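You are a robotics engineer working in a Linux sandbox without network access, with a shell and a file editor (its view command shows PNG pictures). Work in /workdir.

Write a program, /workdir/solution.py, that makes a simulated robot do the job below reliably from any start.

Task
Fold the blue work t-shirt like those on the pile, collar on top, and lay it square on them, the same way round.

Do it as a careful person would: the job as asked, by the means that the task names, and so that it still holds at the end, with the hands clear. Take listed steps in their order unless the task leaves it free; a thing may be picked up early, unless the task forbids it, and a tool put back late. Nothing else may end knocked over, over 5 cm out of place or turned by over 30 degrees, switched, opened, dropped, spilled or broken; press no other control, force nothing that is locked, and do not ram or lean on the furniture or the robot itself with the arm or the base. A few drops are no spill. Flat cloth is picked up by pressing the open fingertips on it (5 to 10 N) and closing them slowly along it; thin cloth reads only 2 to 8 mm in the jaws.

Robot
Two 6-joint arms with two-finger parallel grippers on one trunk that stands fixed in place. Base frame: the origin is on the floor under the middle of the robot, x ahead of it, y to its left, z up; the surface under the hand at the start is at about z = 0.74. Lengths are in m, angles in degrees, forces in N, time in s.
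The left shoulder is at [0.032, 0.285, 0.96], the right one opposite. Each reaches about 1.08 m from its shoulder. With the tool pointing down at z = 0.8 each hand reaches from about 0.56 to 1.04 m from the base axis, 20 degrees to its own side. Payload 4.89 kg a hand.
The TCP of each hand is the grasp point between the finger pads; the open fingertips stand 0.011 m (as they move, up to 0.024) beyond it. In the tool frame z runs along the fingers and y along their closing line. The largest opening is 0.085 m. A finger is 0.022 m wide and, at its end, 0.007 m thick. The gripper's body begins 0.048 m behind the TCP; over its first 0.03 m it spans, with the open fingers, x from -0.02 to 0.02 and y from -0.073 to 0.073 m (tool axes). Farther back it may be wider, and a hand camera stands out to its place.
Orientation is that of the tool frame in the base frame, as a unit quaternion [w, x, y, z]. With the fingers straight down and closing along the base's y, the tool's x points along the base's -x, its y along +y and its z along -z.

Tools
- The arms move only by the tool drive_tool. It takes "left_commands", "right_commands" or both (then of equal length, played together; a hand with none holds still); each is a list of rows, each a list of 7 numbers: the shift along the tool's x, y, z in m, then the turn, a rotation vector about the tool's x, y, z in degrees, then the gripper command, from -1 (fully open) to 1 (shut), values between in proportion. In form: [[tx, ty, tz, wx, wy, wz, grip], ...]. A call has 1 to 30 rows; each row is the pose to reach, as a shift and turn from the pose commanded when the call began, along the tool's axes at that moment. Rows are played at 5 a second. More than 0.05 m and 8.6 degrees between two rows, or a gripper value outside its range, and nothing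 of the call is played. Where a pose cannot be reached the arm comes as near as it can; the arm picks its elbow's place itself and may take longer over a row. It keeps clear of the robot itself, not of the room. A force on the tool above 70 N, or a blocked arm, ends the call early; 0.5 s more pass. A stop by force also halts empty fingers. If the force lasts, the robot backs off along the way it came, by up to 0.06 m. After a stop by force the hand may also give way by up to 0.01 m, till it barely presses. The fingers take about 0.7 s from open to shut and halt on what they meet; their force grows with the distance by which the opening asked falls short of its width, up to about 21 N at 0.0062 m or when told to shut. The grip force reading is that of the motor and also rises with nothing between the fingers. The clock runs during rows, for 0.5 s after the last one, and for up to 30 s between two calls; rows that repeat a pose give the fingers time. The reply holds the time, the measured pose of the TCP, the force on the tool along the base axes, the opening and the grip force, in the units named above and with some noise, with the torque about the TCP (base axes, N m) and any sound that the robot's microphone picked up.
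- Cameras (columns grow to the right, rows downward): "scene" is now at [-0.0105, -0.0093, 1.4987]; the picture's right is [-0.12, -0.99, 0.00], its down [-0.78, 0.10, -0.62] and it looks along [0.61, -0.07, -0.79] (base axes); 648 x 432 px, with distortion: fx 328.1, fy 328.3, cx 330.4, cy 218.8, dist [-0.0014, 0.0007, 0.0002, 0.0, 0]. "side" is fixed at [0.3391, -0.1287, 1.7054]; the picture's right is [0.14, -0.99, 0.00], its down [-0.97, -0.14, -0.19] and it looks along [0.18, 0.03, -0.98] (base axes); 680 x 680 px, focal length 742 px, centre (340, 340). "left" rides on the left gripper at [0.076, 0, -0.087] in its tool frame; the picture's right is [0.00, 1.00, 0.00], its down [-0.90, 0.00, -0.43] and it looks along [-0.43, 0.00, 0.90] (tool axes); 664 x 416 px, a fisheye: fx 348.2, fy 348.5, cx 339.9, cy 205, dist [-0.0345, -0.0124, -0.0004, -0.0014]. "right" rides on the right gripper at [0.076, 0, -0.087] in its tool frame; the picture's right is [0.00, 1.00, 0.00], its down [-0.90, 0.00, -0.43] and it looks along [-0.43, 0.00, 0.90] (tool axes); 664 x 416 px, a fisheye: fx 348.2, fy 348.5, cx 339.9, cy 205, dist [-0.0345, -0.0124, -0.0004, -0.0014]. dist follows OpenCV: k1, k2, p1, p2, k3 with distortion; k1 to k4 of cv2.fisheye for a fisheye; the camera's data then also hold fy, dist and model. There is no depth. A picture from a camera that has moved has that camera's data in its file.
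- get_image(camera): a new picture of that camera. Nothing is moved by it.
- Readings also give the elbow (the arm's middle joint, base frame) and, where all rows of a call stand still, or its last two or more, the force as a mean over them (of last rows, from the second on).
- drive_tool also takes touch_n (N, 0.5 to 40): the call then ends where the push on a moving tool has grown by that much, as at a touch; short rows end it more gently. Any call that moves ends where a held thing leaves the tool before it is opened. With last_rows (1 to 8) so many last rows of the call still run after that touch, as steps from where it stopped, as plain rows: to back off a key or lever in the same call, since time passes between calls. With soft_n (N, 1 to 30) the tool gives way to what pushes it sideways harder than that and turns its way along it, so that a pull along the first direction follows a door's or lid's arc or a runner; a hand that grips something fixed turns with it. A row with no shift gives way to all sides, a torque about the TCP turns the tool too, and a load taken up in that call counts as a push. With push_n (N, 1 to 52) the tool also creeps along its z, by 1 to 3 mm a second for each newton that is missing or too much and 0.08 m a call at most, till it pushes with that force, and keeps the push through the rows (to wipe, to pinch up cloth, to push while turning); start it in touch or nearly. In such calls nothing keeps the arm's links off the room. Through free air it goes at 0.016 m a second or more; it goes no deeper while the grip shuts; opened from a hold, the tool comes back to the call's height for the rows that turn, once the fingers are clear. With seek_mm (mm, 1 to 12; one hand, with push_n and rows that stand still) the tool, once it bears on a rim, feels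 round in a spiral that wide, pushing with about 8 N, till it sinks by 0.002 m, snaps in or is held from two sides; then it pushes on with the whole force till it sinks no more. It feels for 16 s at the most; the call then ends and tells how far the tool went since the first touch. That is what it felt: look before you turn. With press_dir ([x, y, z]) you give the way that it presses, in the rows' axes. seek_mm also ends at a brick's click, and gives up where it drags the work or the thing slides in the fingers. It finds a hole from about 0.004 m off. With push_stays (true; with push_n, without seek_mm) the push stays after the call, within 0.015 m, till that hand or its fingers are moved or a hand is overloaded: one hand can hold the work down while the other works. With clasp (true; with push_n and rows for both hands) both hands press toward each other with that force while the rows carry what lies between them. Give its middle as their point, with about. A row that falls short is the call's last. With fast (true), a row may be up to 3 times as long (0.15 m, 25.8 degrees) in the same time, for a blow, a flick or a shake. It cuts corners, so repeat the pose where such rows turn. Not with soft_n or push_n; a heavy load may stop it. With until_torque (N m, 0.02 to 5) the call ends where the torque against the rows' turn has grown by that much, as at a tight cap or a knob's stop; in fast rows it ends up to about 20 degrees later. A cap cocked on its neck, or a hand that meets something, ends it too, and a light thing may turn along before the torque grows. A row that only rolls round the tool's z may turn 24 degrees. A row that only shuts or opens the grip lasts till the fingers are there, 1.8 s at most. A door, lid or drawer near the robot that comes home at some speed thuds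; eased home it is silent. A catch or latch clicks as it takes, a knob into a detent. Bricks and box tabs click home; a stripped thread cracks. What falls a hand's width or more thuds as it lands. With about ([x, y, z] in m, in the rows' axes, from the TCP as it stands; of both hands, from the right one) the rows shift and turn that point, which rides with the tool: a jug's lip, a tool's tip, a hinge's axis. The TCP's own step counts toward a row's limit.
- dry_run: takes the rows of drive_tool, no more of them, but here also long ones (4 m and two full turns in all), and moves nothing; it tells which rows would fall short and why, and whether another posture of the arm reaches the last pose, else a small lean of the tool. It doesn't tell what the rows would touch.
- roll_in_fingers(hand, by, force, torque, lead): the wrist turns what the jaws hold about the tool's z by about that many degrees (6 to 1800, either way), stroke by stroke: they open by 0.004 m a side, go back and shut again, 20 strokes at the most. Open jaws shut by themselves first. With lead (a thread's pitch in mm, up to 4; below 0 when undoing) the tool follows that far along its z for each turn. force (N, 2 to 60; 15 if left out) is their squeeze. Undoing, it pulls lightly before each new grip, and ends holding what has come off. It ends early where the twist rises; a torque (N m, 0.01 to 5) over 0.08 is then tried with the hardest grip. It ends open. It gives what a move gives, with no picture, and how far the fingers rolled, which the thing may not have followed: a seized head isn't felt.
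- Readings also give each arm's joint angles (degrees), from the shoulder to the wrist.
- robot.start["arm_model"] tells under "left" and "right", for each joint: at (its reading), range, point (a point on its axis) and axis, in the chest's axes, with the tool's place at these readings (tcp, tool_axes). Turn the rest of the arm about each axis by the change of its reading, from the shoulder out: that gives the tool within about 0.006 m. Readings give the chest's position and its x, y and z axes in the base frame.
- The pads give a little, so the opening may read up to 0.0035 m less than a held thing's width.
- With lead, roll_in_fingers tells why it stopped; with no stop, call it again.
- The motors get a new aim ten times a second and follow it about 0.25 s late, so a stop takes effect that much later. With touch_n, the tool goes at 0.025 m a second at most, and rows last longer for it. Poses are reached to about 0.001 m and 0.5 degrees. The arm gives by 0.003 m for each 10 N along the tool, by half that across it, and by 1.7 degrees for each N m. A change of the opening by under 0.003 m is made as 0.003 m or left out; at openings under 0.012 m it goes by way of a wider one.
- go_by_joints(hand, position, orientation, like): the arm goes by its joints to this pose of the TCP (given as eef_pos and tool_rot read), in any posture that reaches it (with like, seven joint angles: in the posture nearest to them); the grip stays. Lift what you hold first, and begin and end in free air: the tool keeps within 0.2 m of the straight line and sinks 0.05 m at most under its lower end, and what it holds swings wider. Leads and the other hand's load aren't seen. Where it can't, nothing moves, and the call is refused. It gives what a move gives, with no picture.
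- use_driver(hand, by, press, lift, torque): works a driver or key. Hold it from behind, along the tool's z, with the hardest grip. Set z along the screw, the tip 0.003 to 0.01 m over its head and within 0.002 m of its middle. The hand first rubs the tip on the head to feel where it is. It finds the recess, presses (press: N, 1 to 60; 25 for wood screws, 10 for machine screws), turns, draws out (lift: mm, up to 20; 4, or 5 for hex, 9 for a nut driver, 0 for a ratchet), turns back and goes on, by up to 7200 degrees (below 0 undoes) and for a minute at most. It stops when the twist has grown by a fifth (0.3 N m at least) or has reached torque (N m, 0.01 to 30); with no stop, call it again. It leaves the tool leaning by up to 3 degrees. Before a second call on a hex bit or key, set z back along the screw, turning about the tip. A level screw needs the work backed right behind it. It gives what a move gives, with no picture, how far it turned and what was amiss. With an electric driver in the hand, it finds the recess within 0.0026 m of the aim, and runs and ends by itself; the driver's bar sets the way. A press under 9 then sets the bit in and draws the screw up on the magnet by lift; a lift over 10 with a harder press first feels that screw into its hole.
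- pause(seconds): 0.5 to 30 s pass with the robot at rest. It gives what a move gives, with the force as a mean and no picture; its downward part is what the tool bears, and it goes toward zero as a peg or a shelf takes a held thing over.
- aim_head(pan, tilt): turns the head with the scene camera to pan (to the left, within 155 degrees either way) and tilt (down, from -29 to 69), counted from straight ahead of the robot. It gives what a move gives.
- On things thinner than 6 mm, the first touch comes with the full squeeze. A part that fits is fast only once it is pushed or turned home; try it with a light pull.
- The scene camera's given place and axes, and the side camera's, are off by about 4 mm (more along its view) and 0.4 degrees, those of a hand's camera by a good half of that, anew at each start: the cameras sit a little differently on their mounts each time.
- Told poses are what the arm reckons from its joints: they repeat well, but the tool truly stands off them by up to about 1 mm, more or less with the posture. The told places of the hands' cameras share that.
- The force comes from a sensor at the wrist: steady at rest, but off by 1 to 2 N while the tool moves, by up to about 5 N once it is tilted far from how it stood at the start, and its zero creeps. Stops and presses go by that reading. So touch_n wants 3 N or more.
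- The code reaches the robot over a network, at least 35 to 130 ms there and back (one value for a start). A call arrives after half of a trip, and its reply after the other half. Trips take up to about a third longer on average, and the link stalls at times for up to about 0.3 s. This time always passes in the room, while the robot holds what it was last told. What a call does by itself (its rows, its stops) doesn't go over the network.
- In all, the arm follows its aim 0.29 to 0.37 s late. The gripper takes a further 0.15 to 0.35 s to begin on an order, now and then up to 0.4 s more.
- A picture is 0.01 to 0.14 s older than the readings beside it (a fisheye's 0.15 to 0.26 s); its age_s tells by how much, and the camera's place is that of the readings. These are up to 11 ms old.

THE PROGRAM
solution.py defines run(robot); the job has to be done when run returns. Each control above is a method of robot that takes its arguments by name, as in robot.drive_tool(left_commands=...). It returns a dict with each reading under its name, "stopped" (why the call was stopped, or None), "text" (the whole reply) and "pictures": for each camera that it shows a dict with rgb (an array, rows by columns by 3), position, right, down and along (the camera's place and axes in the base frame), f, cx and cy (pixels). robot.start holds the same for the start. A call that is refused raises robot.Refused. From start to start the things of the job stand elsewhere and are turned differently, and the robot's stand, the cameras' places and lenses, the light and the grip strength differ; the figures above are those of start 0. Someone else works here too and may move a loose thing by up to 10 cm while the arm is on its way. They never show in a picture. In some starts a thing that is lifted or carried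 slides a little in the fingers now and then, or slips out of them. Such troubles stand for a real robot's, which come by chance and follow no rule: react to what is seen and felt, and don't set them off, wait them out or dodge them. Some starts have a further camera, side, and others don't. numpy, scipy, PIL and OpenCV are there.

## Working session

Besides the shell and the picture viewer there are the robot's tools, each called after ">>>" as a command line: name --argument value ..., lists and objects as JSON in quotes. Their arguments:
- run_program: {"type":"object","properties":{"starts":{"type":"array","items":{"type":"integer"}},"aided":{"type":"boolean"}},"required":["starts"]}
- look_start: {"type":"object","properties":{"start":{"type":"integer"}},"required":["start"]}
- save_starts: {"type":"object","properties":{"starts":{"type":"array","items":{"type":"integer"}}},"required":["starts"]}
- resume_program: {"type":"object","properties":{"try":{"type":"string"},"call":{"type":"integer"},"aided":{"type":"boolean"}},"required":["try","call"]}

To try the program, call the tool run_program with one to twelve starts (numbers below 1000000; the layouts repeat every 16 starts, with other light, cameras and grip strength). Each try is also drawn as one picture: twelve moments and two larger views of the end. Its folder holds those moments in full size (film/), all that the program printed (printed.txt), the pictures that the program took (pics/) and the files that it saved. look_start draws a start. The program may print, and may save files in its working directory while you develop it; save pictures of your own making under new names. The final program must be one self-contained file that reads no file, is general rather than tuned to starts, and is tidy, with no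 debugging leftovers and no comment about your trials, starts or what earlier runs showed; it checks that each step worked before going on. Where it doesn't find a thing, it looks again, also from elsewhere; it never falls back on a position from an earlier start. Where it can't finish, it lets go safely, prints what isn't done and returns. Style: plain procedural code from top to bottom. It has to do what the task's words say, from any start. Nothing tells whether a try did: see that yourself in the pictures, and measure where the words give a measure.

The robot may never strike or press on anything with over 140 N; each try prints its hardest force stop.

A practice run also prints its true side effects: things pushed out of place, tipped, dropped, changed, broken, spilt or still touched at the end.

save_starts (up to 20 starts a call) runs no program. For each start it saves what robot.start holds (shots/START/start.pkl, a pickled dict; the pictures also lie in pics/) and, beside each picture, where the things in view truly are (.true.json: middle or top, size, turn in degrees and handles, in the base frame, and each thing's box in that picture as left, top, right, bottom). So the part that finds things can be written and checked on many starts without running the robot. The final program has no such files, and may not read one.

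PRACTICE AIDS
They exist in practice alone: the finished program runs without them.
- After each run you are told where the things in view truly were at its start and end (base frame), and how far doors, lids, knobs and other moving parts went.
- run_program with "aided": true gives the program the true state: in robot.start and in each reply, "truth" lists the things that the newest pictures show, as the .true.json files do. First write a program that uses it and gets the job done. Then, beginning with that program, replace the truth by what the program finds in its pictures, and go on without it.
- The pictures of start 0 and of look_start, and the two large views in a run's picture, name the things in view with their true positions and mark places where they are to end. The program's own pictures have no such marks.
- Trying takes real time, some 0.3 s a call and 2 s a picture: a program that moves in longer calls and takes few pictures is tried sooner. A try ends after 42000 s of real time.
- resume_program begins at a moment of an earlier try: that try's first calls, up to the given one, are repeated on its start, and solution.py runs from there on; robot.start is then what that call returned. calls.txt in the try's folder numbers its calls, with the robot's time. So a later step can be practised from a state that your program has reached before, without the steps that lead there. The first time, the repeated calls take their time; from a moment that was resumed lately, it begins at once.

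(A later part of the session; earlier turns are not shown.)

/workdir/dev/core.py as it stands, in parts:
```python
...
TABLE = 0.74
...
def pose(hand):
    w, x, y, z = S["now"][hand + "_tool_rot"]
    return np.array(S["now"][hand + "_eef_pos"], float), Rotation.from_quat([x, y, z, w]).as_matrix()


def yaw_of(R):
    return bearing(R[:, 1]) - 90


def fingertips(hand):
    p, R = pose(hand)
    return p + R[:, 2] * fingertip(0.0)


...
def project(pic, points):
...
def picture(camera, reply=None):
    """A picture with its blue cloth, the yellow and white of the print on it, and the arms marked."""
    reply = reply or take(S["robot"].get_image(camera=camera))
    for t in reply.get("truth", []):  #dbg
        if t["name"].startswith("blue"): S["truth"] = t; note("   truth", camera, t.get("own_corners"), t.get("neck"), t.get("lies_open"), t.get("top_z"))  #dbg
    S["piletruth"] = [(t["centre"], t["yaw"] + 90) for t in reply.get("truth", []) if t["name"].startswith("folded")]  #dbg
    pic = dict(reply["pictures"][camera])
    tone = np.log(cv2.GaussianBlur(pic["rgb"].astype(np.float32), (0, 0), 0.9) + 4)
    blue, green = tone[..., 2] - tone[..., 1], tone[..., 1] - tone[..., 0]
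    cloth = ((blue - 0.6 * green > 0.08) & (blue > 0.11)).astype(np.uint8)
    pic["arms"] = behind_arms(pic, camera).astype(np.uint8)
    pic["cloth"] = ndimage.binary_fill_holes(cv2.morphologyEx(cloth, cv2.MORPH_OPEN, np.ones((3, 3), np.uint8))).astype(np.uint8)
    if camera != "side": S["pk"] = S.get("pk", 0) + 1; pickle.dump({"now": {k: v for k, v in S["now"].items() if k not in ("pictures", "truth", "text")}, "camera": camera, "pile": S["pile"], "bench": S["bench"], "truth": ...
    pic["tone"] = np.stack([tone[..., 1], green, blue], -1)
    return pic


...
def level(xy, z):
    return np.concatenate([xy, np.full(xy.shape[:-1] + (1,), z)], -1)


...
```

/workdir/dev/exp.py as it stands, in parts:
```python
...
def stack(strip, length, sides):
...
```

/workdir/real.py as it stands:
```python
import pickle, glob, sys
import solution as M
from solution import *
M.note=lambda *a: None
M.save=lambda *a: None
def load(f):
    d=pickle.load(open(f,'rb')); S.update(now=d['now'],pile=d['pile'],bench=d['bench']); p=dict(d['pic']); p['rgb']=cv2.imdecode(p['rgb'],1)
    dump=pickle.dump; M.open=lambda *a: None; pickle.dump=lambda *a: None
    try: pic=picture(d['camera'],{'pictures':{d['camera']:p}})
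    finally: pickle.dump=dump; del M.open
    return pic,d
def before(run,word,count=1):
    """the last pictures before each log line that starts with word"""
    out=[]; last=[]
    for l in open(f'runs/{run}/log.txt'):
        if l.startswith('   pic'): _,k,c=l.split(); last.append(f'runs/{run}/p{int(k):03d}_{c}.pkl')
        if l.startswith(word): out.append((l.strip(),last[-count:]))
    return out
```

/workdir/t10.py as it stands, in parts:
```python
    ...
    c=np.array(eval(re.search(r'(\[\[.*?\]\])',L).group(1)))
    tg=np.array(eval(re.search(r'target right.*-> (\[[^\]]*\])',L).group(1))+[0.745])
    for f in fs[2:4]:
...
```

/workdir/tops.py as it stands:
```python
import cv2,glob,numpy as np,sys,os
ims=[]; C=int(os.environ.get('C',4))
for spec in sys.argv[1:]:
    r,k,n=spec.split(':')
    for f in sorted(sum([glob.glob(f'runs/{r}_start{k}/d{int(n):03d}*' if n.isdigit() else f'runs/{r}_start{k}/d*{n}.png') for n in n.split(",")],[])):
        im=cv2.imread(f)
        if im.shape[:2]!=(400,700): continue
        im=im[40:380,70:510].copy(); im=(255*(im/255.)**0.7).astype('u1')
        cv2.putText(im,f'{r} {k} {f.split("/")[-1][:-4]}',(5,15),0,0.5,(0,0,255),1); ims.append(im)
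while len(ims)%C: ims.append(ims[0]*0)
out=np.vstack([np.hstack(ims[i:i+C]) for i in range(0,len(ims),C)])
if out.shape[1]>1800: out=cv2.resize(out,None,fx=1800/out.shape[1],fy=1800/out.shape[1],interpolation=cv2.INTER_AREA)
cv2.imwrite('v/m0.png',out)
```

View /workdir/v/m0.png

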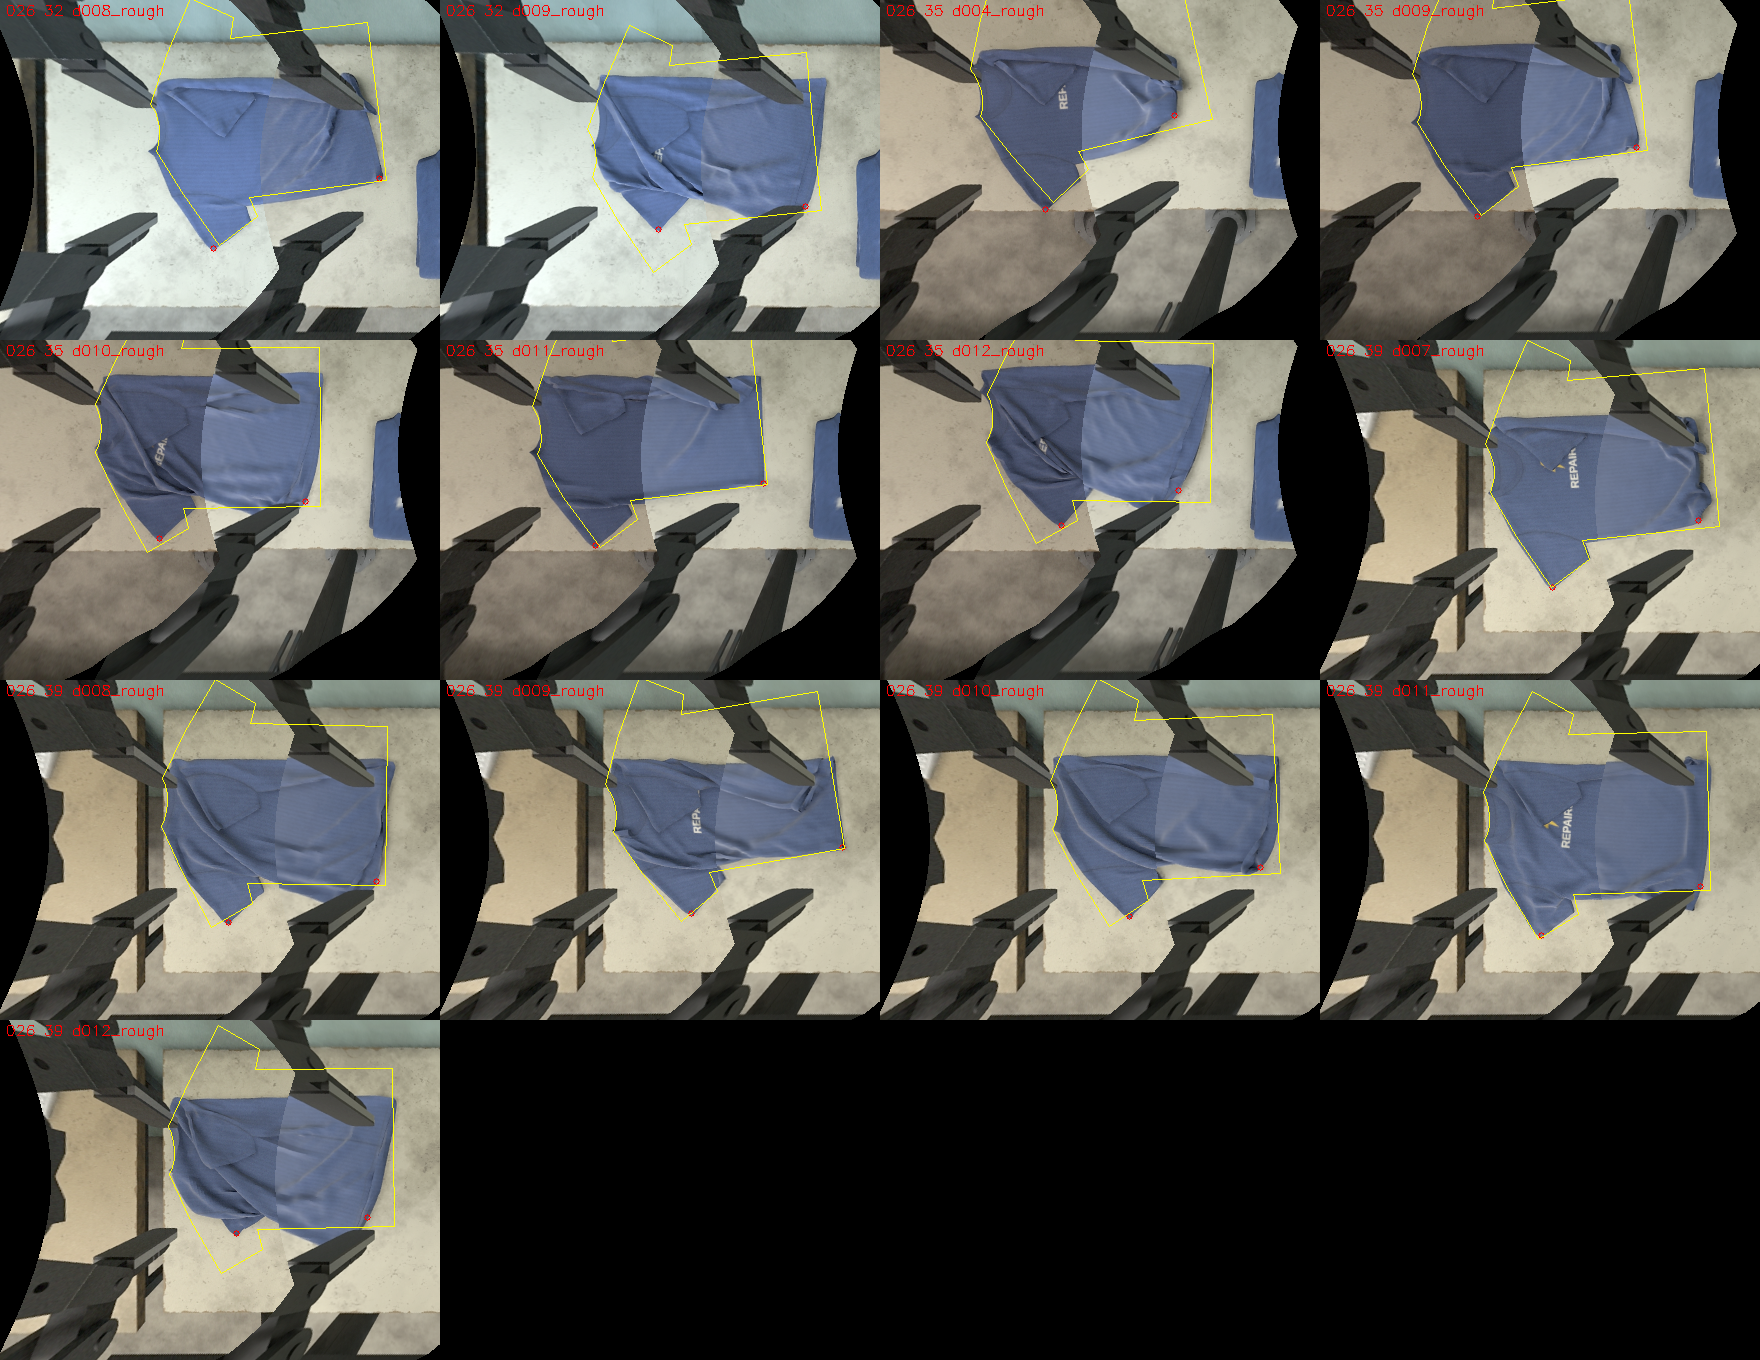

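```bash
cd /workdir && cat > sides.py <<'EOF'
import sys,re,glob
for d in sorted(sum([glob.glob(f'runs/{r}_start*') for r in sys.argv[1:]],[])):
    last=None; lines=open(d+'/log.txt').read().split('\n'); moves=[]
    for l in lines:
        if l.startswith('t='): moves.append(l)
        if l.startswith('hanging'): last=(l.split()[1::2],re.findall(r'w=([-\d.e]+)',moves[-1]),[x.split(',')[1] for x in re.findall(r'F\[(.*?)\]',moves[-1])],[x.split(',')[1] for x in re.findall(r'F\[(.*?)\]',moves[-2])], '1.40' in moves[-1].split('|')[1] or '1.41' in moves[-1].split('|')[1])
        if l.startswith('side'): print(d[5:],'FIRST' if last[4] else '     ','hang',*last[0],'w',*last[1],'Fy',*last[3],'->',*last[2],l[l.index('faults')+6:].rsplit(' ',1)[0])
EOF
python3 sides.py 021 024 026; python3 - <<'EOF'
import glob,subprocess,os
specs=[]
for run,r in [('026',k) for k in (33,36,38,40,44,47,43,42,46)]+[('024',17),('024',29),('024',23)]:
    for f in sorted(glob.glob(f'/workdir/runs/{run}_start{r}/d*rough.png')): specs.append(f'{run}:{r}:{int(os.path.basename(f)[1:4])}')
subprocess.run(['python3','tops.py']+specs[:16],cwd='/workdir')
EOF
```

```text
021_start0 FIRST hang 0.492 0.655 w 0.0033 0.0024 Fy  -1.5  1.0 ->  -4.0  4.3  [0.12, -0.182, 0.12, 0.339, 2.0] face True
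021_start0       hang 0.496 0.63 w 0.0036 0.0039 Fy  -3.0  3.4 ->  -5.6  6.2  [0.0, -2.038, 1.043, 1.302, 2.0] face False
021_start0       hang 0.444 0.657 w 0.0033 0.0033 Fy  0.4  0.6 ->  -3.0  3.4  [0.0, -0.358, 0.617, -0.019, 0.64] face True
021_start0       hang 0.428 0.654 w 0.0036 0.0036 Fy  0.1  0.9 ->  -2.5  3.6  [0.0, -0.099, 0.872, 0.072, 0.32] face False
021_start2 FIRST hang 0.5 0.653 w 0.0036 0.0032 Fy  -1.8  1.1 ->  -5.2  3.7  [0.381, -3.66, 0.447, 0.528, 2.0] face True
021_start2 FIRST hang 0.508 0.668 w 0.0041 0.0036 Fy  -1.6  1.0 ->  -4.2  3.6  [0.0, -0.234, 0.308, 0.761, 2.0] face False
021_start2       hang 0.472 0.659 w 0.0036 0.0041 Fy  -1.0  0.4 ->  -2.9  2.3  [0.0, 0.195, 0.511, 0.179, 0.48] face True
021_start2       hang 0.464 0.652 w 0.0036 0.0032 Fy  -1.2  0.8 ->  -4.0  3.1  [0.0, 0.095, 0.508, 0.059, 0.56] face False
021_start5 FIRST hang 0.492 0.654 w 0.0039 0.0021 Fy  -0.4  0.8 ->  -3.4  4.2  [1.05, -0.525, 0.409, 0.209, 2.0] face True
021_start5       hang 0.464 0.645 w 0.0039 0.0039 Fy  -0.3  -0.1 ->  -2.5  3.1  [0.013, 0.141, 0.503, 0.117, 0.4] face False
024_start17 FIRST hang 0.508 0.657 w 0.0041 0.0032 Fy  -0.5  1.7 ->  -3.3  4.2  [0.488, -0.097, 0.174, 0.27, 1.56] face True
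024_start17       hang 0.46 0.658 w 0.0032 0.0049 Fy  0.4  1.1 ->  -2.6  3.8  [0.191, 0.083, 0.518, 0.117, 0.36] face False
024_start19 FIRST hang 0.52 0.656 w 0.0027 0.0027 Fy  -1.5  1.3 ->  -3.8  3.9  [0.0, -0.974, 0.622, 0.77, 2.0] face False
024_start23 FIRST hang 0.504 0.663 w 0.0032 0.0027 Fy  -1.1  1.3 ->  -4.1  4.7  [0.789, 0.089, 0.191, 0.188, 2.0] face True
024_start23       hang 0.472 0.659 w 0.004 0.004 Fy  -0.3  1.7 ->  -3.1  3.3  [0.255, 0.457, 0.431, 0.214, 0.84] face False
024_start29 FIRST hang 0.492 0.651 w 0.0035 0.0029 Fy  -1.2  1.0 ->  -4.3  3.1  [0.942, -0.172, 0.154, 0.311, 2.0] face True
024_start29       hang 0.448 0.663 w 0.0033 0.0035 Fy  -1.3  0.6 ->  -4.2  3.7  [0.499, 0.342, 0.508, 0.044, 0.56] face False
026_start32 FIRST hang 0.504 0.636 w 0.0037 0.0031 Fy  -1.2  1.9 ->  -2.6  2.9  [0.015, -0.695, 0.499, 0.678, 2.0] face False
026_start32       hang 0.568 0.657 w 0.0037 0.0028 Fy  -0.3  0.7 ->  -1.8  2.0  [0.855, -1.642, 2.85, 0.567, 2.0] face False
026_start33 FIRST hang 0.508 0.639 w 0.0035 0.0024 Fy  -1.8  1.0 ->  -2.8  2.6  [0.02, 0.072, 0.281, 0.189, 2.0] face True
026_start33       hang 0.46 0.646 w 0.0046 0.0046 Fy  -1.8  0.8 ->  -3.9  2.4  [0.18, -0.015, 0.747, 0.011, 0.36] face False
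026_start35 FIRST hang 0.484 0.615 w 0.0032 0.0024 Fy  -3.0  3.9 ->  -4.2  5.0  [0.601, -3.824, 0.754, 1.297, 2.0] face True
026_start35 FIRST hang 0.492 0.645 w 0.0036 0.0032 Fy  -0.6  1.4 ->  -2.4  3.6  [0.0, -1.156, 0.228, 0.685, 2.0] face False
026_start35       hang 0.532 0.643 w 0.0032 0.0024 Fy  0.6  0.7 ->  -0.5  1.6  [0.068, -1.645, 1.191, 0.044, 0.92] face True
026_start35       hang 0.444 0.633 w 0.0029 0.0024 Fy  0.6  0.3 ->  -0.5  1.9  [0.0, -0.434, 0.361, 0.643, 2.0] face False
026_start35       hang 0.5 0.676 w 0.0032 0.0024 Fy  0.6  0.1 ->  -1.9  3.3  [0.0, -3.36, 2.041, -0.118, 1.28] face False
026_start36 FIRST hang 0.504 0.651 w 0.0036 0.0027 Fy  -0.2  1.4 ->  -2.6  3.6  [0.829, -0.7, 0.196, 0.079, 1.92] face True
026_start36       hang 0.472 0.656 w 0.004 0.0023 Fy  0.7  0.7 ->  -1.7  2.6  [0.204, -0.592, 0.353, -0.287, 0.84] face False
026_start38 FIRST hang 0.492 0.625 w 0.0036 0.0023 Fy  -2.2  2.0 ->  -2.4  3.1  [0.568, -0.548, 0.302, 0.53, 2.0] face True
026_start38       hang 0.452 0.652 w 0.0029 0.0036 Fy  -1.1  0.8 ->  -3.6  3.4  [0.352, -0.09, 0.234, 0.159, 0.8] face False
026_start39 FIRST hang 0.52 0.641 w 0.0041 0.0031 Fy  -1.4  1.1 ->  -4.2  4.1  [0.237, -2.188, 0.105, 0.549, 2.0] face True
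026_start39       hang 0.556 0.637 w 0.0037 0.0031 Fy  -0.3  -0.3 ->  -1.2  1.1  [0.132, -1.022, 1.13, -0.082, 0.72] face False
026_start39       hang 0.396 0.635 w 0.0031 0.0027 Fy  0.7  0.7 ->  -1.1  2.1  [0.121, -0.199, 0.84, 0.988, 2.0] face True
026_start39       hang 0.456 0.654 w 0.0037 0.0027 Fy  -0.7  0.1 ->  -3.0  3.0  [0.022, -2.122, 1.477, 0.286, 1.04] face False
026_start39       hang 0.508 0.62 w 0.0041 0.0027 Fy  -0.4  0.0 ->  -1.0  0.7  [0.035, -1.074, 0.307, 0.149, 0.92] face True
026_start39       hang 0.584 0.643 w 0.0037 0.0024 Fy  -0.3  -0.8 ->  -1.4  2.1  [0.109, -2.875, 2.829, 0.073, 0.56] face False
026_start40 FIRST hang 0.492 0.63 w 0.0036 0.0023 Fy  -2.7  1.0 ->  -3.6  2.8  [0.468, -0.348, 0.243, 0.37, 2.0] face True
026_start40       hang 0.46 0.654 w 0.004 0.0027 Fy  -1.1  0.5 ->  -2.9  2.2  [0.309, 0.208, 0.343, -0.047, 0.32] face False
026_start42 FIRST hang 0.524 0.644 w 0.0027 0.0036 Fy  -1.4  0.8 ->  -2.6  2.3  [1.578, -4.456, 3.635, -0.062, 1.8] face False
026_start42 FIRST hang 0.5 0.635 w 0.0044 0.0024 Fy  -1.5  1.6 ->  -2.8  2.5  [0.0, -1.805, 0.133, 0.738, 2.0] face True
026_start42 FIRST hang 0.508 0.635 w 0.0041 0.0044 Fy  -1.6  1.6 ->  -3.8  3.1  [0.0, -0.862, 0.345, 0.61, 2.0] face True
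026_start42       hang 0.444 0.649 w 0.0044 0.0048 Fy  -0.5  0.2 ->  -3.1  3.3  [0.385, 0.033, 0.781, -0.029, 0.16] face False
026_start43 FIRST hang 0.48 0.62 w 0.0032 0.0024 Fy  -2.7  2.0 ->  -2.5  2.3  [1.228, -2.331, 0.977, 0.387, 2.0] face True
026_start44 FIRST hang 0.504 0.626 w 0.004 0.002 Fy  -2.0  2.0 ->  -2.1  2.4  [0.634, -0.177, 0.3, 0.443, 2.0] face True
026_start44       hang 0.472 0.66 w 0.0032 0.0044 Fy  -0.4  1.1 ->  -3.7  3.7  [0.468, 0.426, 0.519, 0.052, 0.2] face False
026_start46 FIRST hang 0.508 0.634 w 0.0036 0.0024 Fy  -2.1  1.1 ->  -3.9  3.6  [1.033, -1.839, 2.389, 1.594, 2.0] face True
026_start46 FIRST hang 0.492 0.64 w 0.0036 0.004 Fy  -1.6  1.1 ->  -3.4  3.4  [0.0, -0.574, 0.516, 0.848, 2.0] face False
026_start46       hang 0.456 0.65 w 0.0032 0.0032 Fy  -0.6  0.4 ->  -3.6  2.8  [0.338, 0.211, 0.331, 0.104, 0.6] face True
026_start46       hang 0.452 0.654 w 0.0044 0.0036 Fy  -0.8  1.2 ->  -4.9  4.4  [0.078, 0.098, 0.54, 0.084, 0.4] face False
026_start47 FIRST hang 0.516 0.648 w 0.0036 0.0024 Fy  -0.8  1.0 ->  -3.6  3.7  [0.573, -0.154, 0.257, 0.547, 2.0] face True
026_start47       hang 0.484 0.661 w 0.0044 0.0036 Fy  0.3  0.7 ->  -3.5  4.6  [0.243, 0.262, 0.752, 0.047, 0.36] face False
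```

View /workdir/v/m0.png

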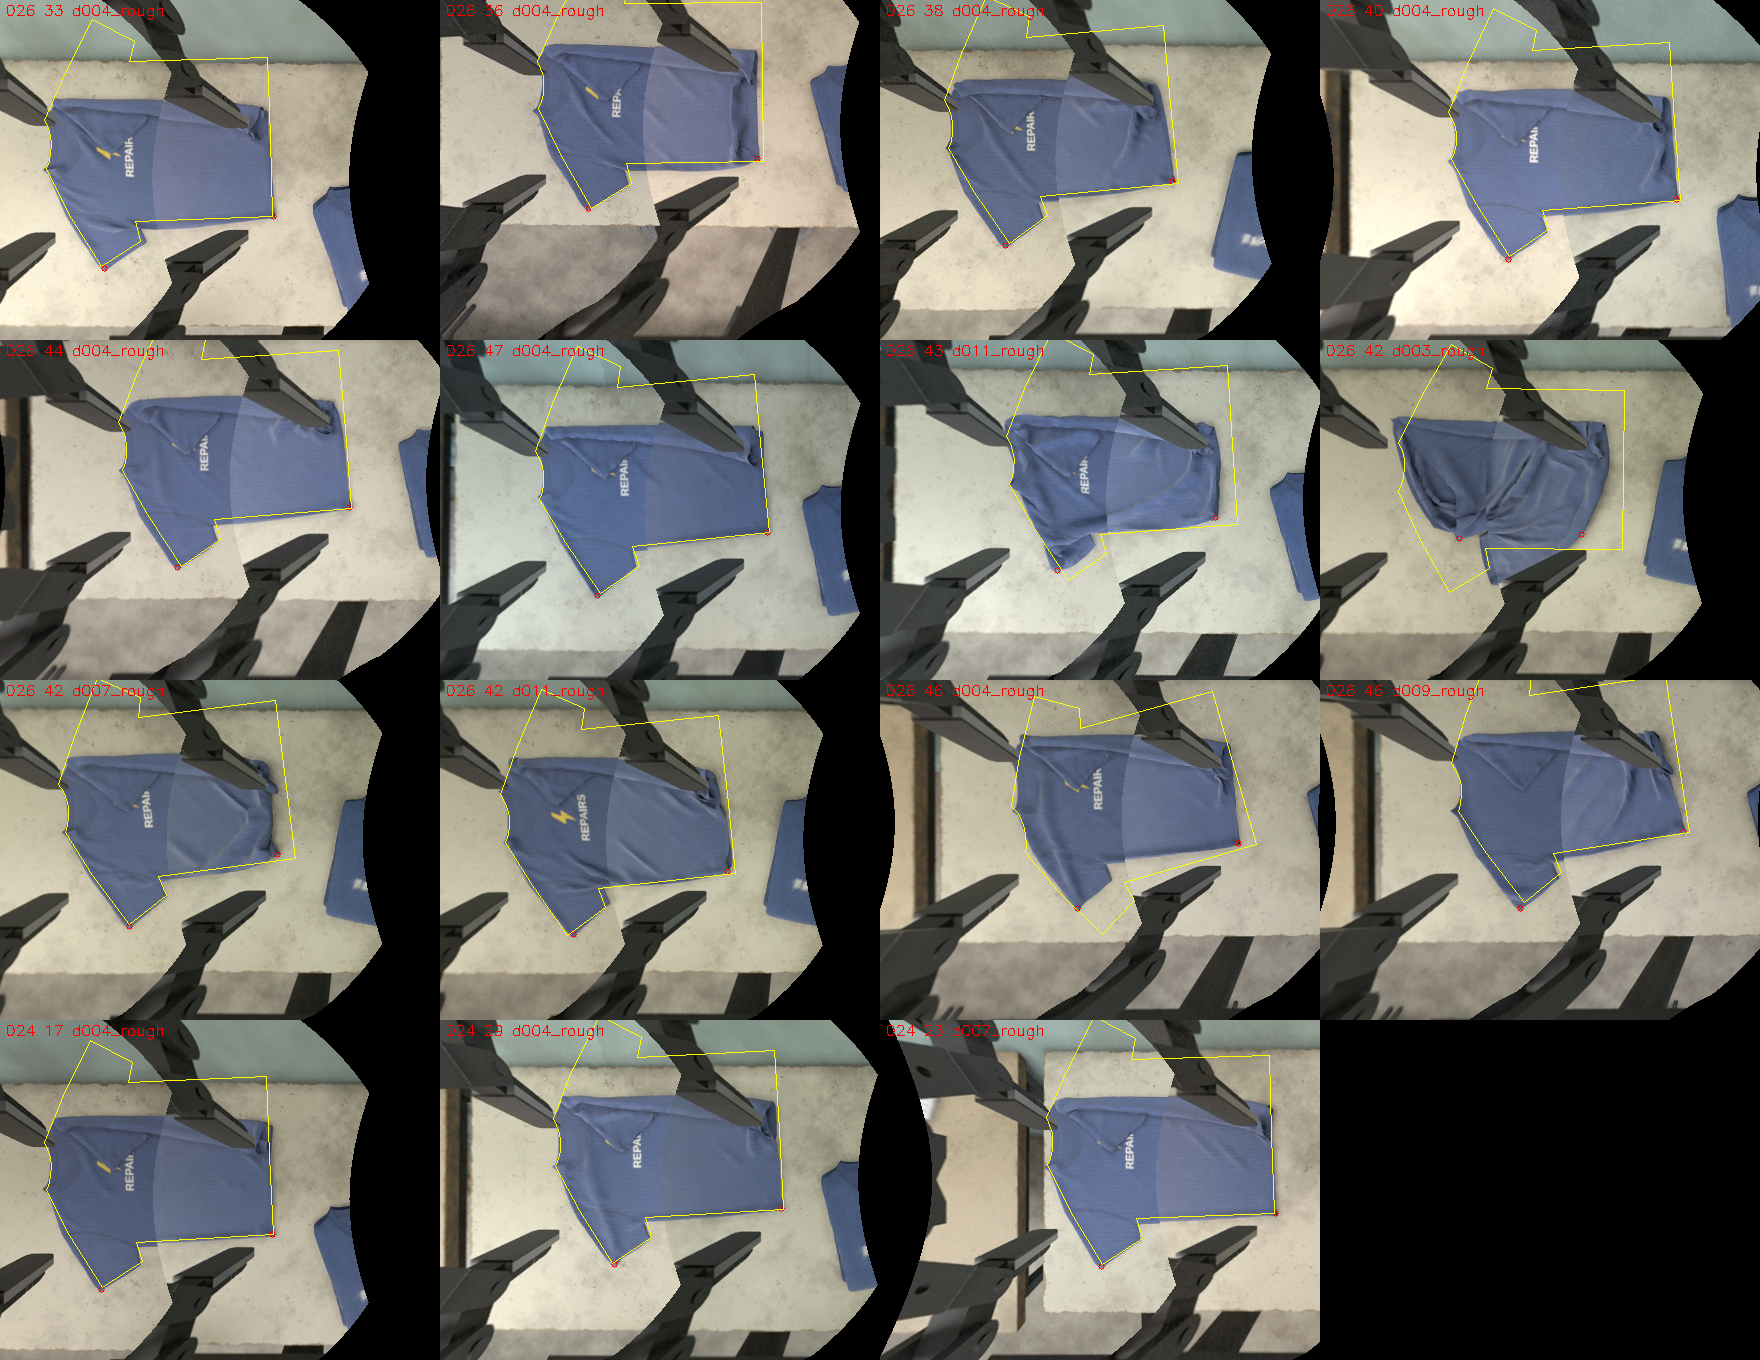

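```bash
cd /workdir && cat > t25.py <<'EOF'
from real import *
import re
ims=[]
for run in sys.argv[1:]:
    lines=open(f'runs/{run}/log.txt').read().split('\n'); state=0
    for i,l in enumerate(lines):
        if l.startswith('   pic') and l.endswith('right'): pk=int(l.split()[1])
        if l.startswith('side'): state=1; first=pk
        if state==1 and l.startswith('target right') and ' 0 ->' in l:
            w=[re.findall(r'w=([-\d.e]+)',m)[1] for m in lines[i:i+4] if m.startswith('t=')][1:2]
            hang=next((m.split()[1] for m in lines[i:] if m.startswith('hanging')),'-')
            pts=re.findall(r'\[(.*?)\]',l); p=np.array(eval(pts[2] if len(pts)>2 else pts[0]))
            pic,d=load(f'runs/{run}/p{first:03d}_right.pkl')
            g=p+np.stack(np.meshgrid(np.arange(0.32,-0.16,-0.0011),np.arange(0.17,-0.07,-0.0011),indexing='ij'),-1)
            u,v,ok=project(pic,level(g,TABLE+0.004)); im=cv2.remap(pic['rgb'][...,::-1].copy(),u.astype('f4'),v.astype('f4'),cv2.INTER_CUBIC)
            m=np.median(im[250:320,60:120]); im=np.clip(im*(110/m),0,255).astype('u1')
            cv2.circle(im,(int(0.17/0.0011),int(0.32/0.0011)),4,(0,0,255),1)
            for c in d['truth']['own_corners'][:2]: cv2.circle(im,(int((0.17-c[1]+p[1])/0.0011),int((0.32-c[0]+p[0])/0.0011)),4,(0,255,0),2)
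            cv2.putText(im,f'{run[-2:]} {w} {hang}',(3,15),0,0.5,(0,0,255),1); ims.append(im); state=0
while len(ims)%8: ims.append(ims[0]*0)
cv2.imwrite('v/m0.png',np.vstack([np.hstack(ims[i:i+8]) for i in range(0,len(ims),8)]))
EOF
python3 t25.py 026_start{32,35,39,33,36,38,40,42,44,46,47}
```

```text
(no output)
```

View /workdir/v/m0.png

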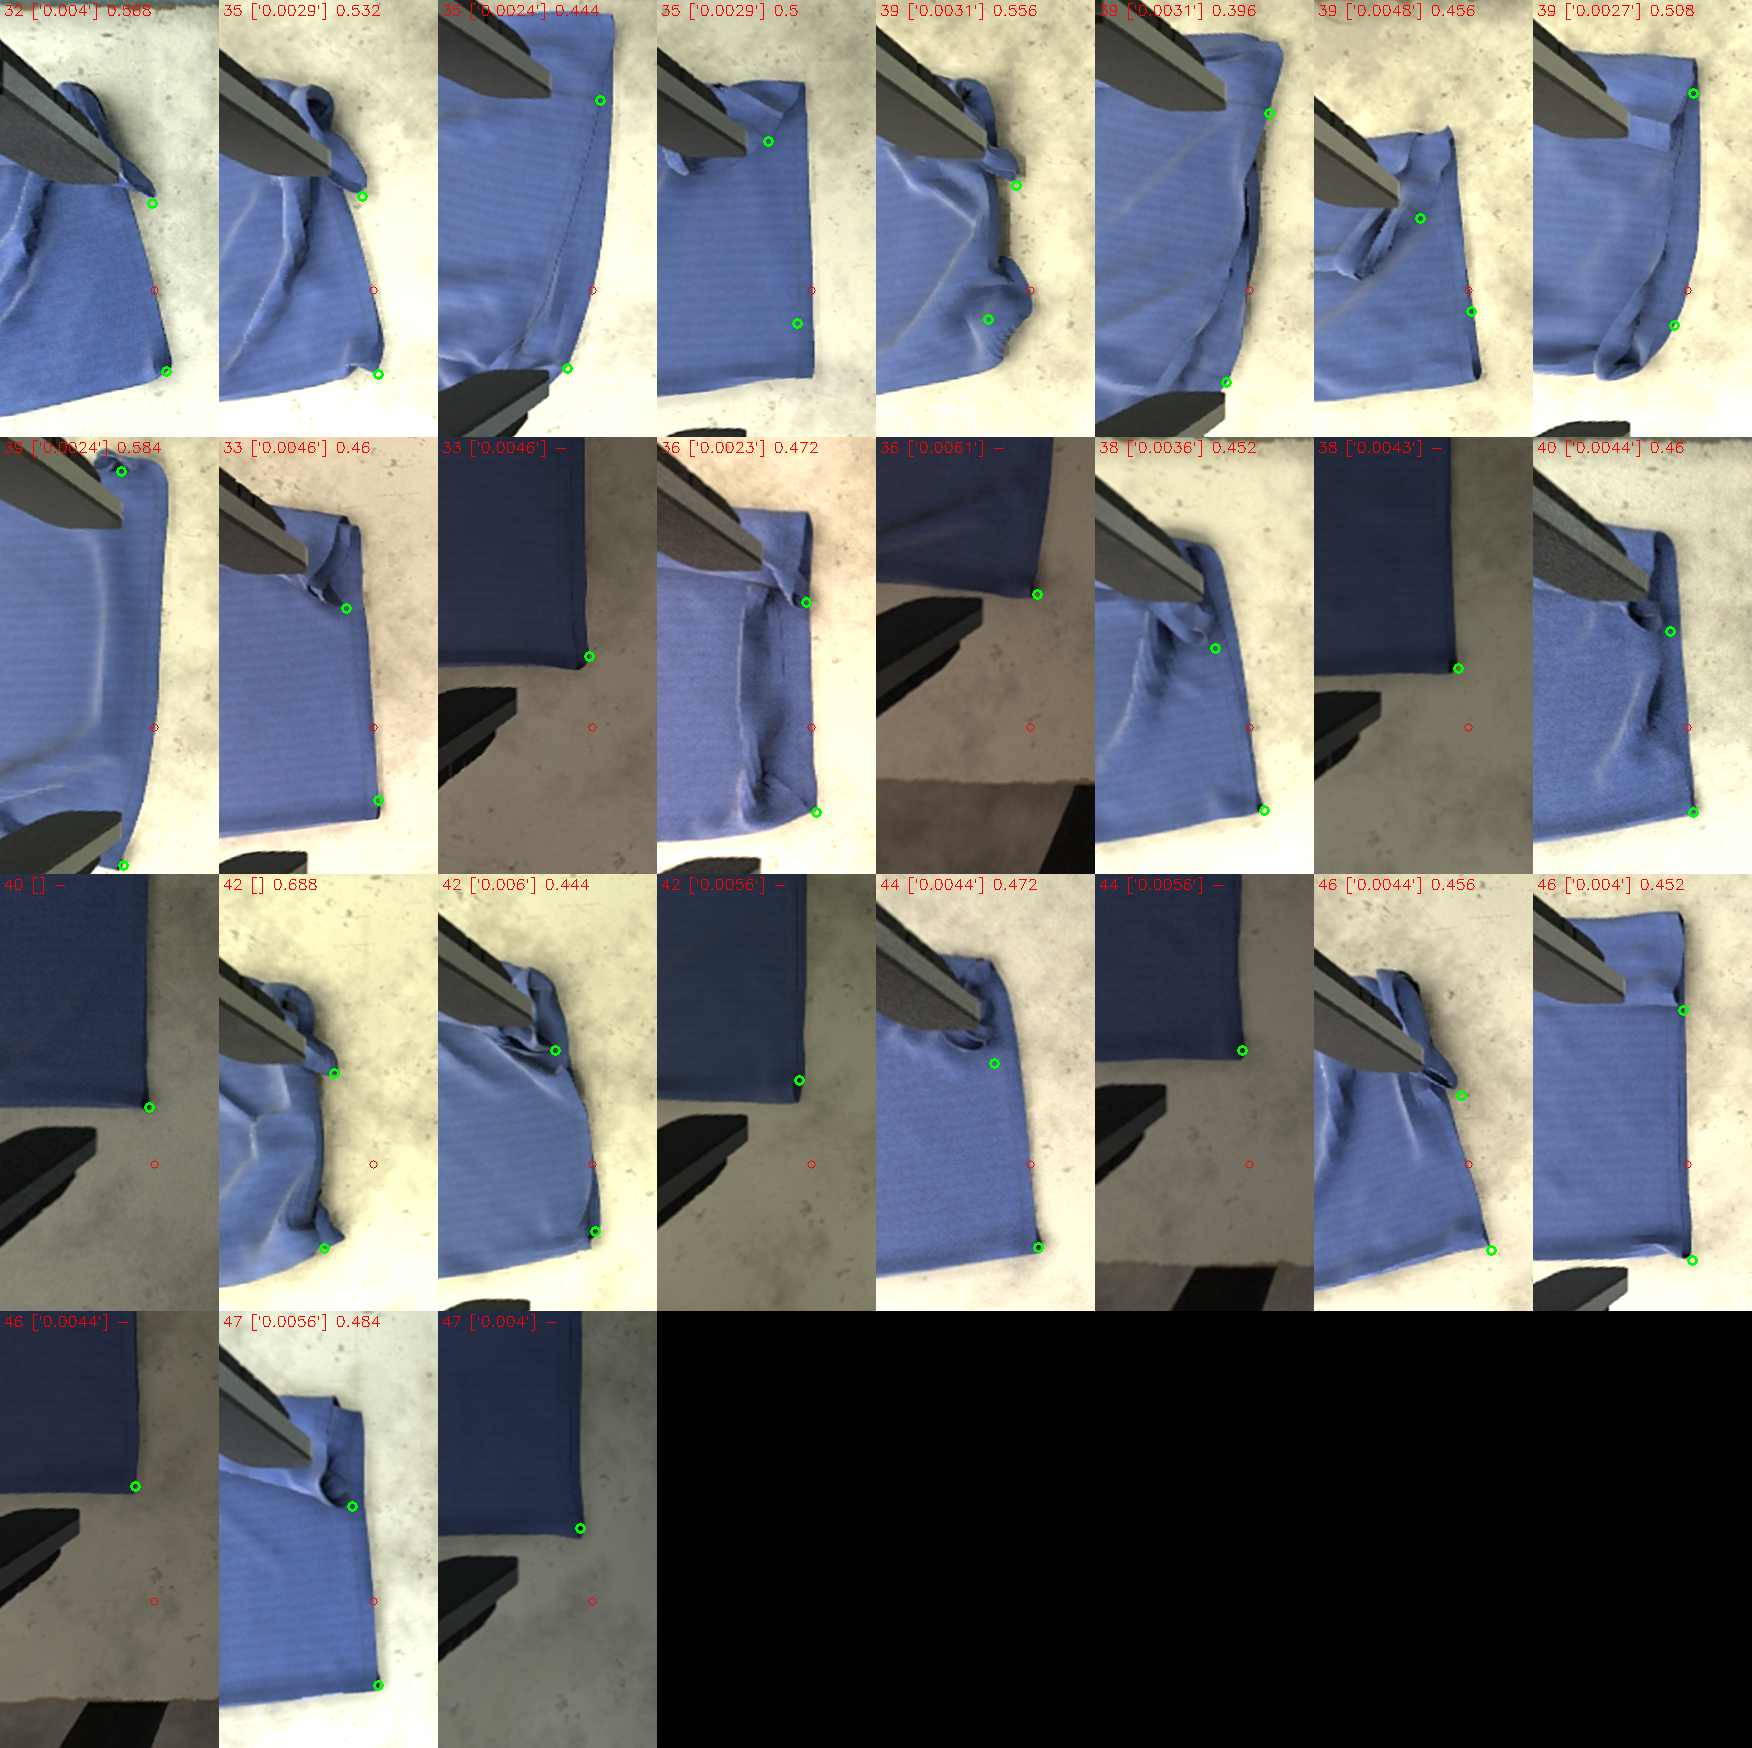

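```bash
cd /workdir && grep -n "yaws = {" old/spread*.py old/dev0*/spread.py old/solution_01*.py | cut -c1-220; grep -ln "yaw" sim/*.py; grep -n "side yaw\|right yaw\|hem yaw" -r sim/*.py old | head; cat > t26.py <<'EOF'
from real import *
import re,os
ims=[]
for run in sys.argv[1:]:
    lines=open(f'runs/{run}/log.txt').read().split('\n'); yaw=None
    for i,l in enumerate(lines):
        if l.startswith('   pic'): pk=f'runs/{run}/p{int(l.split()[1]):03d}_{l.split()[2]}.pkl'
        if l.startswith('target right') and ' 0 ->' not in l:
            pic,d=load(pk); yaw=(round(yaw_of(pose('right')[1])),l.split(']')[2].split()[0])
        if l.startswith('t='): mv=l
        if l.startswith('hanging') and ' 1.39' in mv.split('|')[2] and re.search(r' 1\.4(0[4-9]|1)',mv.split('|')[1]):
            f=next((m[m.index('faults')+7:m.index('face')] for m in lines[i:] if m.startswith('side')),'')
            pic,d=load(pk); p=pose('right')[0]; c=np.array(d['truth']['own_corners'][:2]); k=np.linalg.norm(c-p,axis=1).argmin()
            print(run,yaw,'held',(c[k]-fingertips('right')).round(3),'free',(c[1-k]-p).round(3),f)
            g=np.stack(np.meshgrid([p[0]],p[1]+np.arange(0.3,-0.1,-0.0018),p[2]+np.arange(0.05,-0.6,-0.0018),indexing='ij'),-1)[0].transpose(1,0,2)
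            u,v,ok=project(pic,g); im=cv2.remap(pic['rgb'][...,::-1].copy(),u.astype('f4'),v.astype('f4'),cv2.INTER_CUBIC)
            m=np.median(im[100:200,20:80]); im=np.clip(im*(110/m),0,255).astype('u1')
            cv2.putText(im,f'{run[-2:]} {f.split(",")[1]} {yaw[0]}',(3,15),0,0.5,(0,0,255),1); ims.append(im)
while len(ims)%8: ims.append(ims[0]*0)
cv2.imwrite('v/m0.png',np.vstack([np.hstack(ims[i:i+8]) for i in range(0,len(ims),8)]))
EOF
python3 t26.py 026_start{32,35,39,33,36,38,40,42,43,44,46,47} 024_start{17,19,23,29} 021_start{0,2}
```

```text
old/spread_013.py:174:            yaws = {h: 0.0 for h in HANDS}
old/spread_013.py:192:            yaws = {h: yaw_of(pose(h)[1]) for h in HANDS}
old/dev014/spread.py:245:            yaws = {h: yaw_of(pose(h)[1]) for h in HANDS}
old/dev015/spread.py:228:            yaws = {h: 0.0 for h in HANDS}
old/dev015/spread.py:242:                yaws = {"left": -45.0, "right": np.clip(wrap(yaw_of(pose("right")[1]) + 90), -90, 150)}
old/dev015/spread.py:254:            yaws = {h: yaw_of(pose(h)[1]) for h in HANDS}
old/dev019/spread.py:231:            yaws = {h: 0.0 for h in HANDS}
old/dev019/spread.py:245:                yaws = {"left": -45.0, "right": np.clip(wrap(yaw_of(pose("right")[1]) + 90), -90, 150)}
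old/dev019/spread.py:257:            yaws = {h: yaw_of(pose(h)[1]) for h in HANDS}
old/dev020/spread.py:231:            yaws = {h: 0.0 for h in HANDS}
old/dev020/spread.py:245:                yaws = {"left": -45.0, "right": np.clip(wrap(yaw_of(pose("right")[1]) + 90), -90, 150)}
old/dev020/spread.py:257:            yaws = {h: yaw_of(pose(h)[1]) for h in HANDS}
old/dev021/spread.py:256:        yaws = {"left": np.clip(wrap(yaw_of(pose("left")[1]) - 90), -150, 90), "right": 45.0}
old/dev021/spread.py:274:            yaws = {h: yaw_of(pose(h)[1]) for h in HANDS}
old/dev022/spread.py:257:        yaws = {"left": np.clip(wrap(yaw_of(pose("left")[1]) - 90), -150, 90), "right": 45.0}
old/dev022/spread.py:275:            yaws = {h: yaw_of(pose(h)[1]) for h in HANDS}
old/dev024/spread.py:257:        yaws = {"left": np.clip(wrap(yaw_of(pose("left")[1]) - 90), -150, 90), "right": 45.0}
old/dev024/spread.py:275:            yaws = {h: yaw_of(pose(h)[1]) for h in HANDS}
old/dev025/spread.py:257:        yaws = {"left": np.clip(wrap(yaw_of(pose("left")[1]) - 90), -150, 90), "right": 45.0}
old/dev025/spread.py:275:            yaws = {h: yaw_of(pose(h)[1]) for h in HANDS}
old/solution_014.py:961:            yaws = {h: yaw_of(pose(h)[1]) for h in HANDS}
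old/solution_014.py:999:    yaws = {h: yaw_of(pose(h)[1]) for h in HANDS}
old/solution_015.py:963:            yaws = {h: 0.0 for h in HANDS}
old/solution_015.py:977:                yaws = {"left": -45.0, "right": np.clip(wrap(yaw_of(pose("right")[1]) + 90), -90, 150)}
old/solution_015.py:989:            yaws = {h: yaw_of(pose(h)[1]) for h in HANDS}
old/solution_015.py:1024:    yaws = {h: yaw_of(pose(h)[1]) for h in HANDS}
sim/bot.py
sim/e2.py
sim/e4.py
sim/e5.py
sim/e6.py
sim/ex.py
sim/rig.py
026_start32 (45, '0.06') held [-0.011 -0.012  0.005] free [ 0.037  0.067 -0.426] [0.015, -0.695, 0.499, 0.678, 2.0] 
026_start35 (45, '0.06') held [-0.018  0.019 -0.018] free [ 0.068  0.149 -0.376] [0.601, -3.824, 0.754, 1.297, 2.0] 
026_start35 (45, '0.06') held [-0.014 -0.015 -0.004] free [ 0.09   0.084 -0.42 ] [0.0, -1.156, 0.228, 0.685, 2.0] 
026_start39 (45, '0.06') held [-0.018 -0.008  0.006] free [ 0.063  0.162 -0.425] [0.237, -2.188, 0.105, 0.549, 2.0] 
026_start33 (0, '0.1') held [-0.017 -0.018  0.007] free [ 0.019  0.046 -0.45 ] [0.02, 0.072, 0.281, 0.189, 2.0] 
026_start36 (45, '0.06') held [-0.009 -0.008 -0.001] free [ 0.032  0.081 -0.446] [0.829, -0.7, 0.196, 0.079, 1.92] 
026_start38 (45, '0.06') held [-0.012 -0.012  0.011] free [ 0.048  0.047 -0.43 ] [0.568, -0.548, 0.302, 0.53, 2.0] 
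026_start40 (45, '0.06') held [-0.015 -0.016  0.009] free [ 0.031  0.053 -0.441] [0.468, -0.348, 0.243, 0.37, 2.0] 
026_start42 (60, '0.1') held [-0.013  0.541 -0.155] free [-0.004  0.592 -0.256] [1.578, -4.456, 3.635, -0.062, 1.8] 
026_start42 (45, '0.06') held [-0.012 -0.011 -0.004] free [ 0.089  0.117 -0.432] [0.0, -1.805, 0.133, 0.738, 2.0] 
026_start42 (0, '0.1') held [-0.017 -0.003  0.007] free [ 0.045  0.057 -0.431] [0.0, -0.862, 0.345, 0.61, 2.0] 
026_start43 (0, '0.1') held [-0.014 -0.013  0.006] free [ 0.049  0.096 -0.413] [1.228, -2.331, 0.977, 0.387, 2.0] 
026_start44 (45, '0.06') held [-0.011 -0.012  0.012] free [ 0.04   0.049 -0.442] [0.634, -0.177, 0.3, 0.443, 2.0] 
026_start46 (45, '0.06') held [-0.011 -0.011  0.008] free [ 0.027  0.05  -0.441] [1.033, -1.839, 2.389, 1.594, 2.0] 
026_start46 (45, '0.06') held [-0.016 -0.017  0.003] free [ 0.025  0.056 -0.427] [0.0, -0.574, 0.516, 0.848, 2.0] 
026_start47 (45, '0.06') held [-0.01  -0.011  0.01 ] free [ 0.057  0.06  -0.446] [0.573, -0.154, 0.257, 0.547, 2.0] 
024_start17 (45, '0.06') held [-0.01  -0.01   0.002] free [ 0.031  0.062 -0.454] [0.488, -0.097, 0.174, 0.27, 1.56] 
024_start19 (45, '0.06') held [-0.012 -0.014  0.002] free [ 0.091  0.088 -0.422] [0.0, -0.974, 0.622, 0.77, 2.0] 
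024_start23 (45, '0.06') held [-0.01  -0.011  0.011] free [ 0.033  0.072 -0.454] [0.789, 0.089, 0.191, 0.188, 2.0] 
024_start29 (45, '0.06') held [-0.013 -0.013  0.011] free [ 0.031  0.068 -0.452] [0.942, -0.172, 0.154, 0.311, 2.0] 
021_start0 (45, '0.06') held [-0.012 -0.011  0.01 ] free [ 0.031  0.063 -0.445] [0.12, -0.182, 0.12, 0.339, 2.0] 
021_start2 (45, '0.06') held [-0.013 -0.014 -0.   ] free [ 0.042  0.217 -0.385] [0.381, -3.66, 0.447, 0.528, 2.0] 
021_start2 (45, '0.06') held [-0.014 -0.015  0.007] free [ 0.048  0.062 -0.429] [0.0, -0.234, 0.308, 0.761, 2.0] 
```

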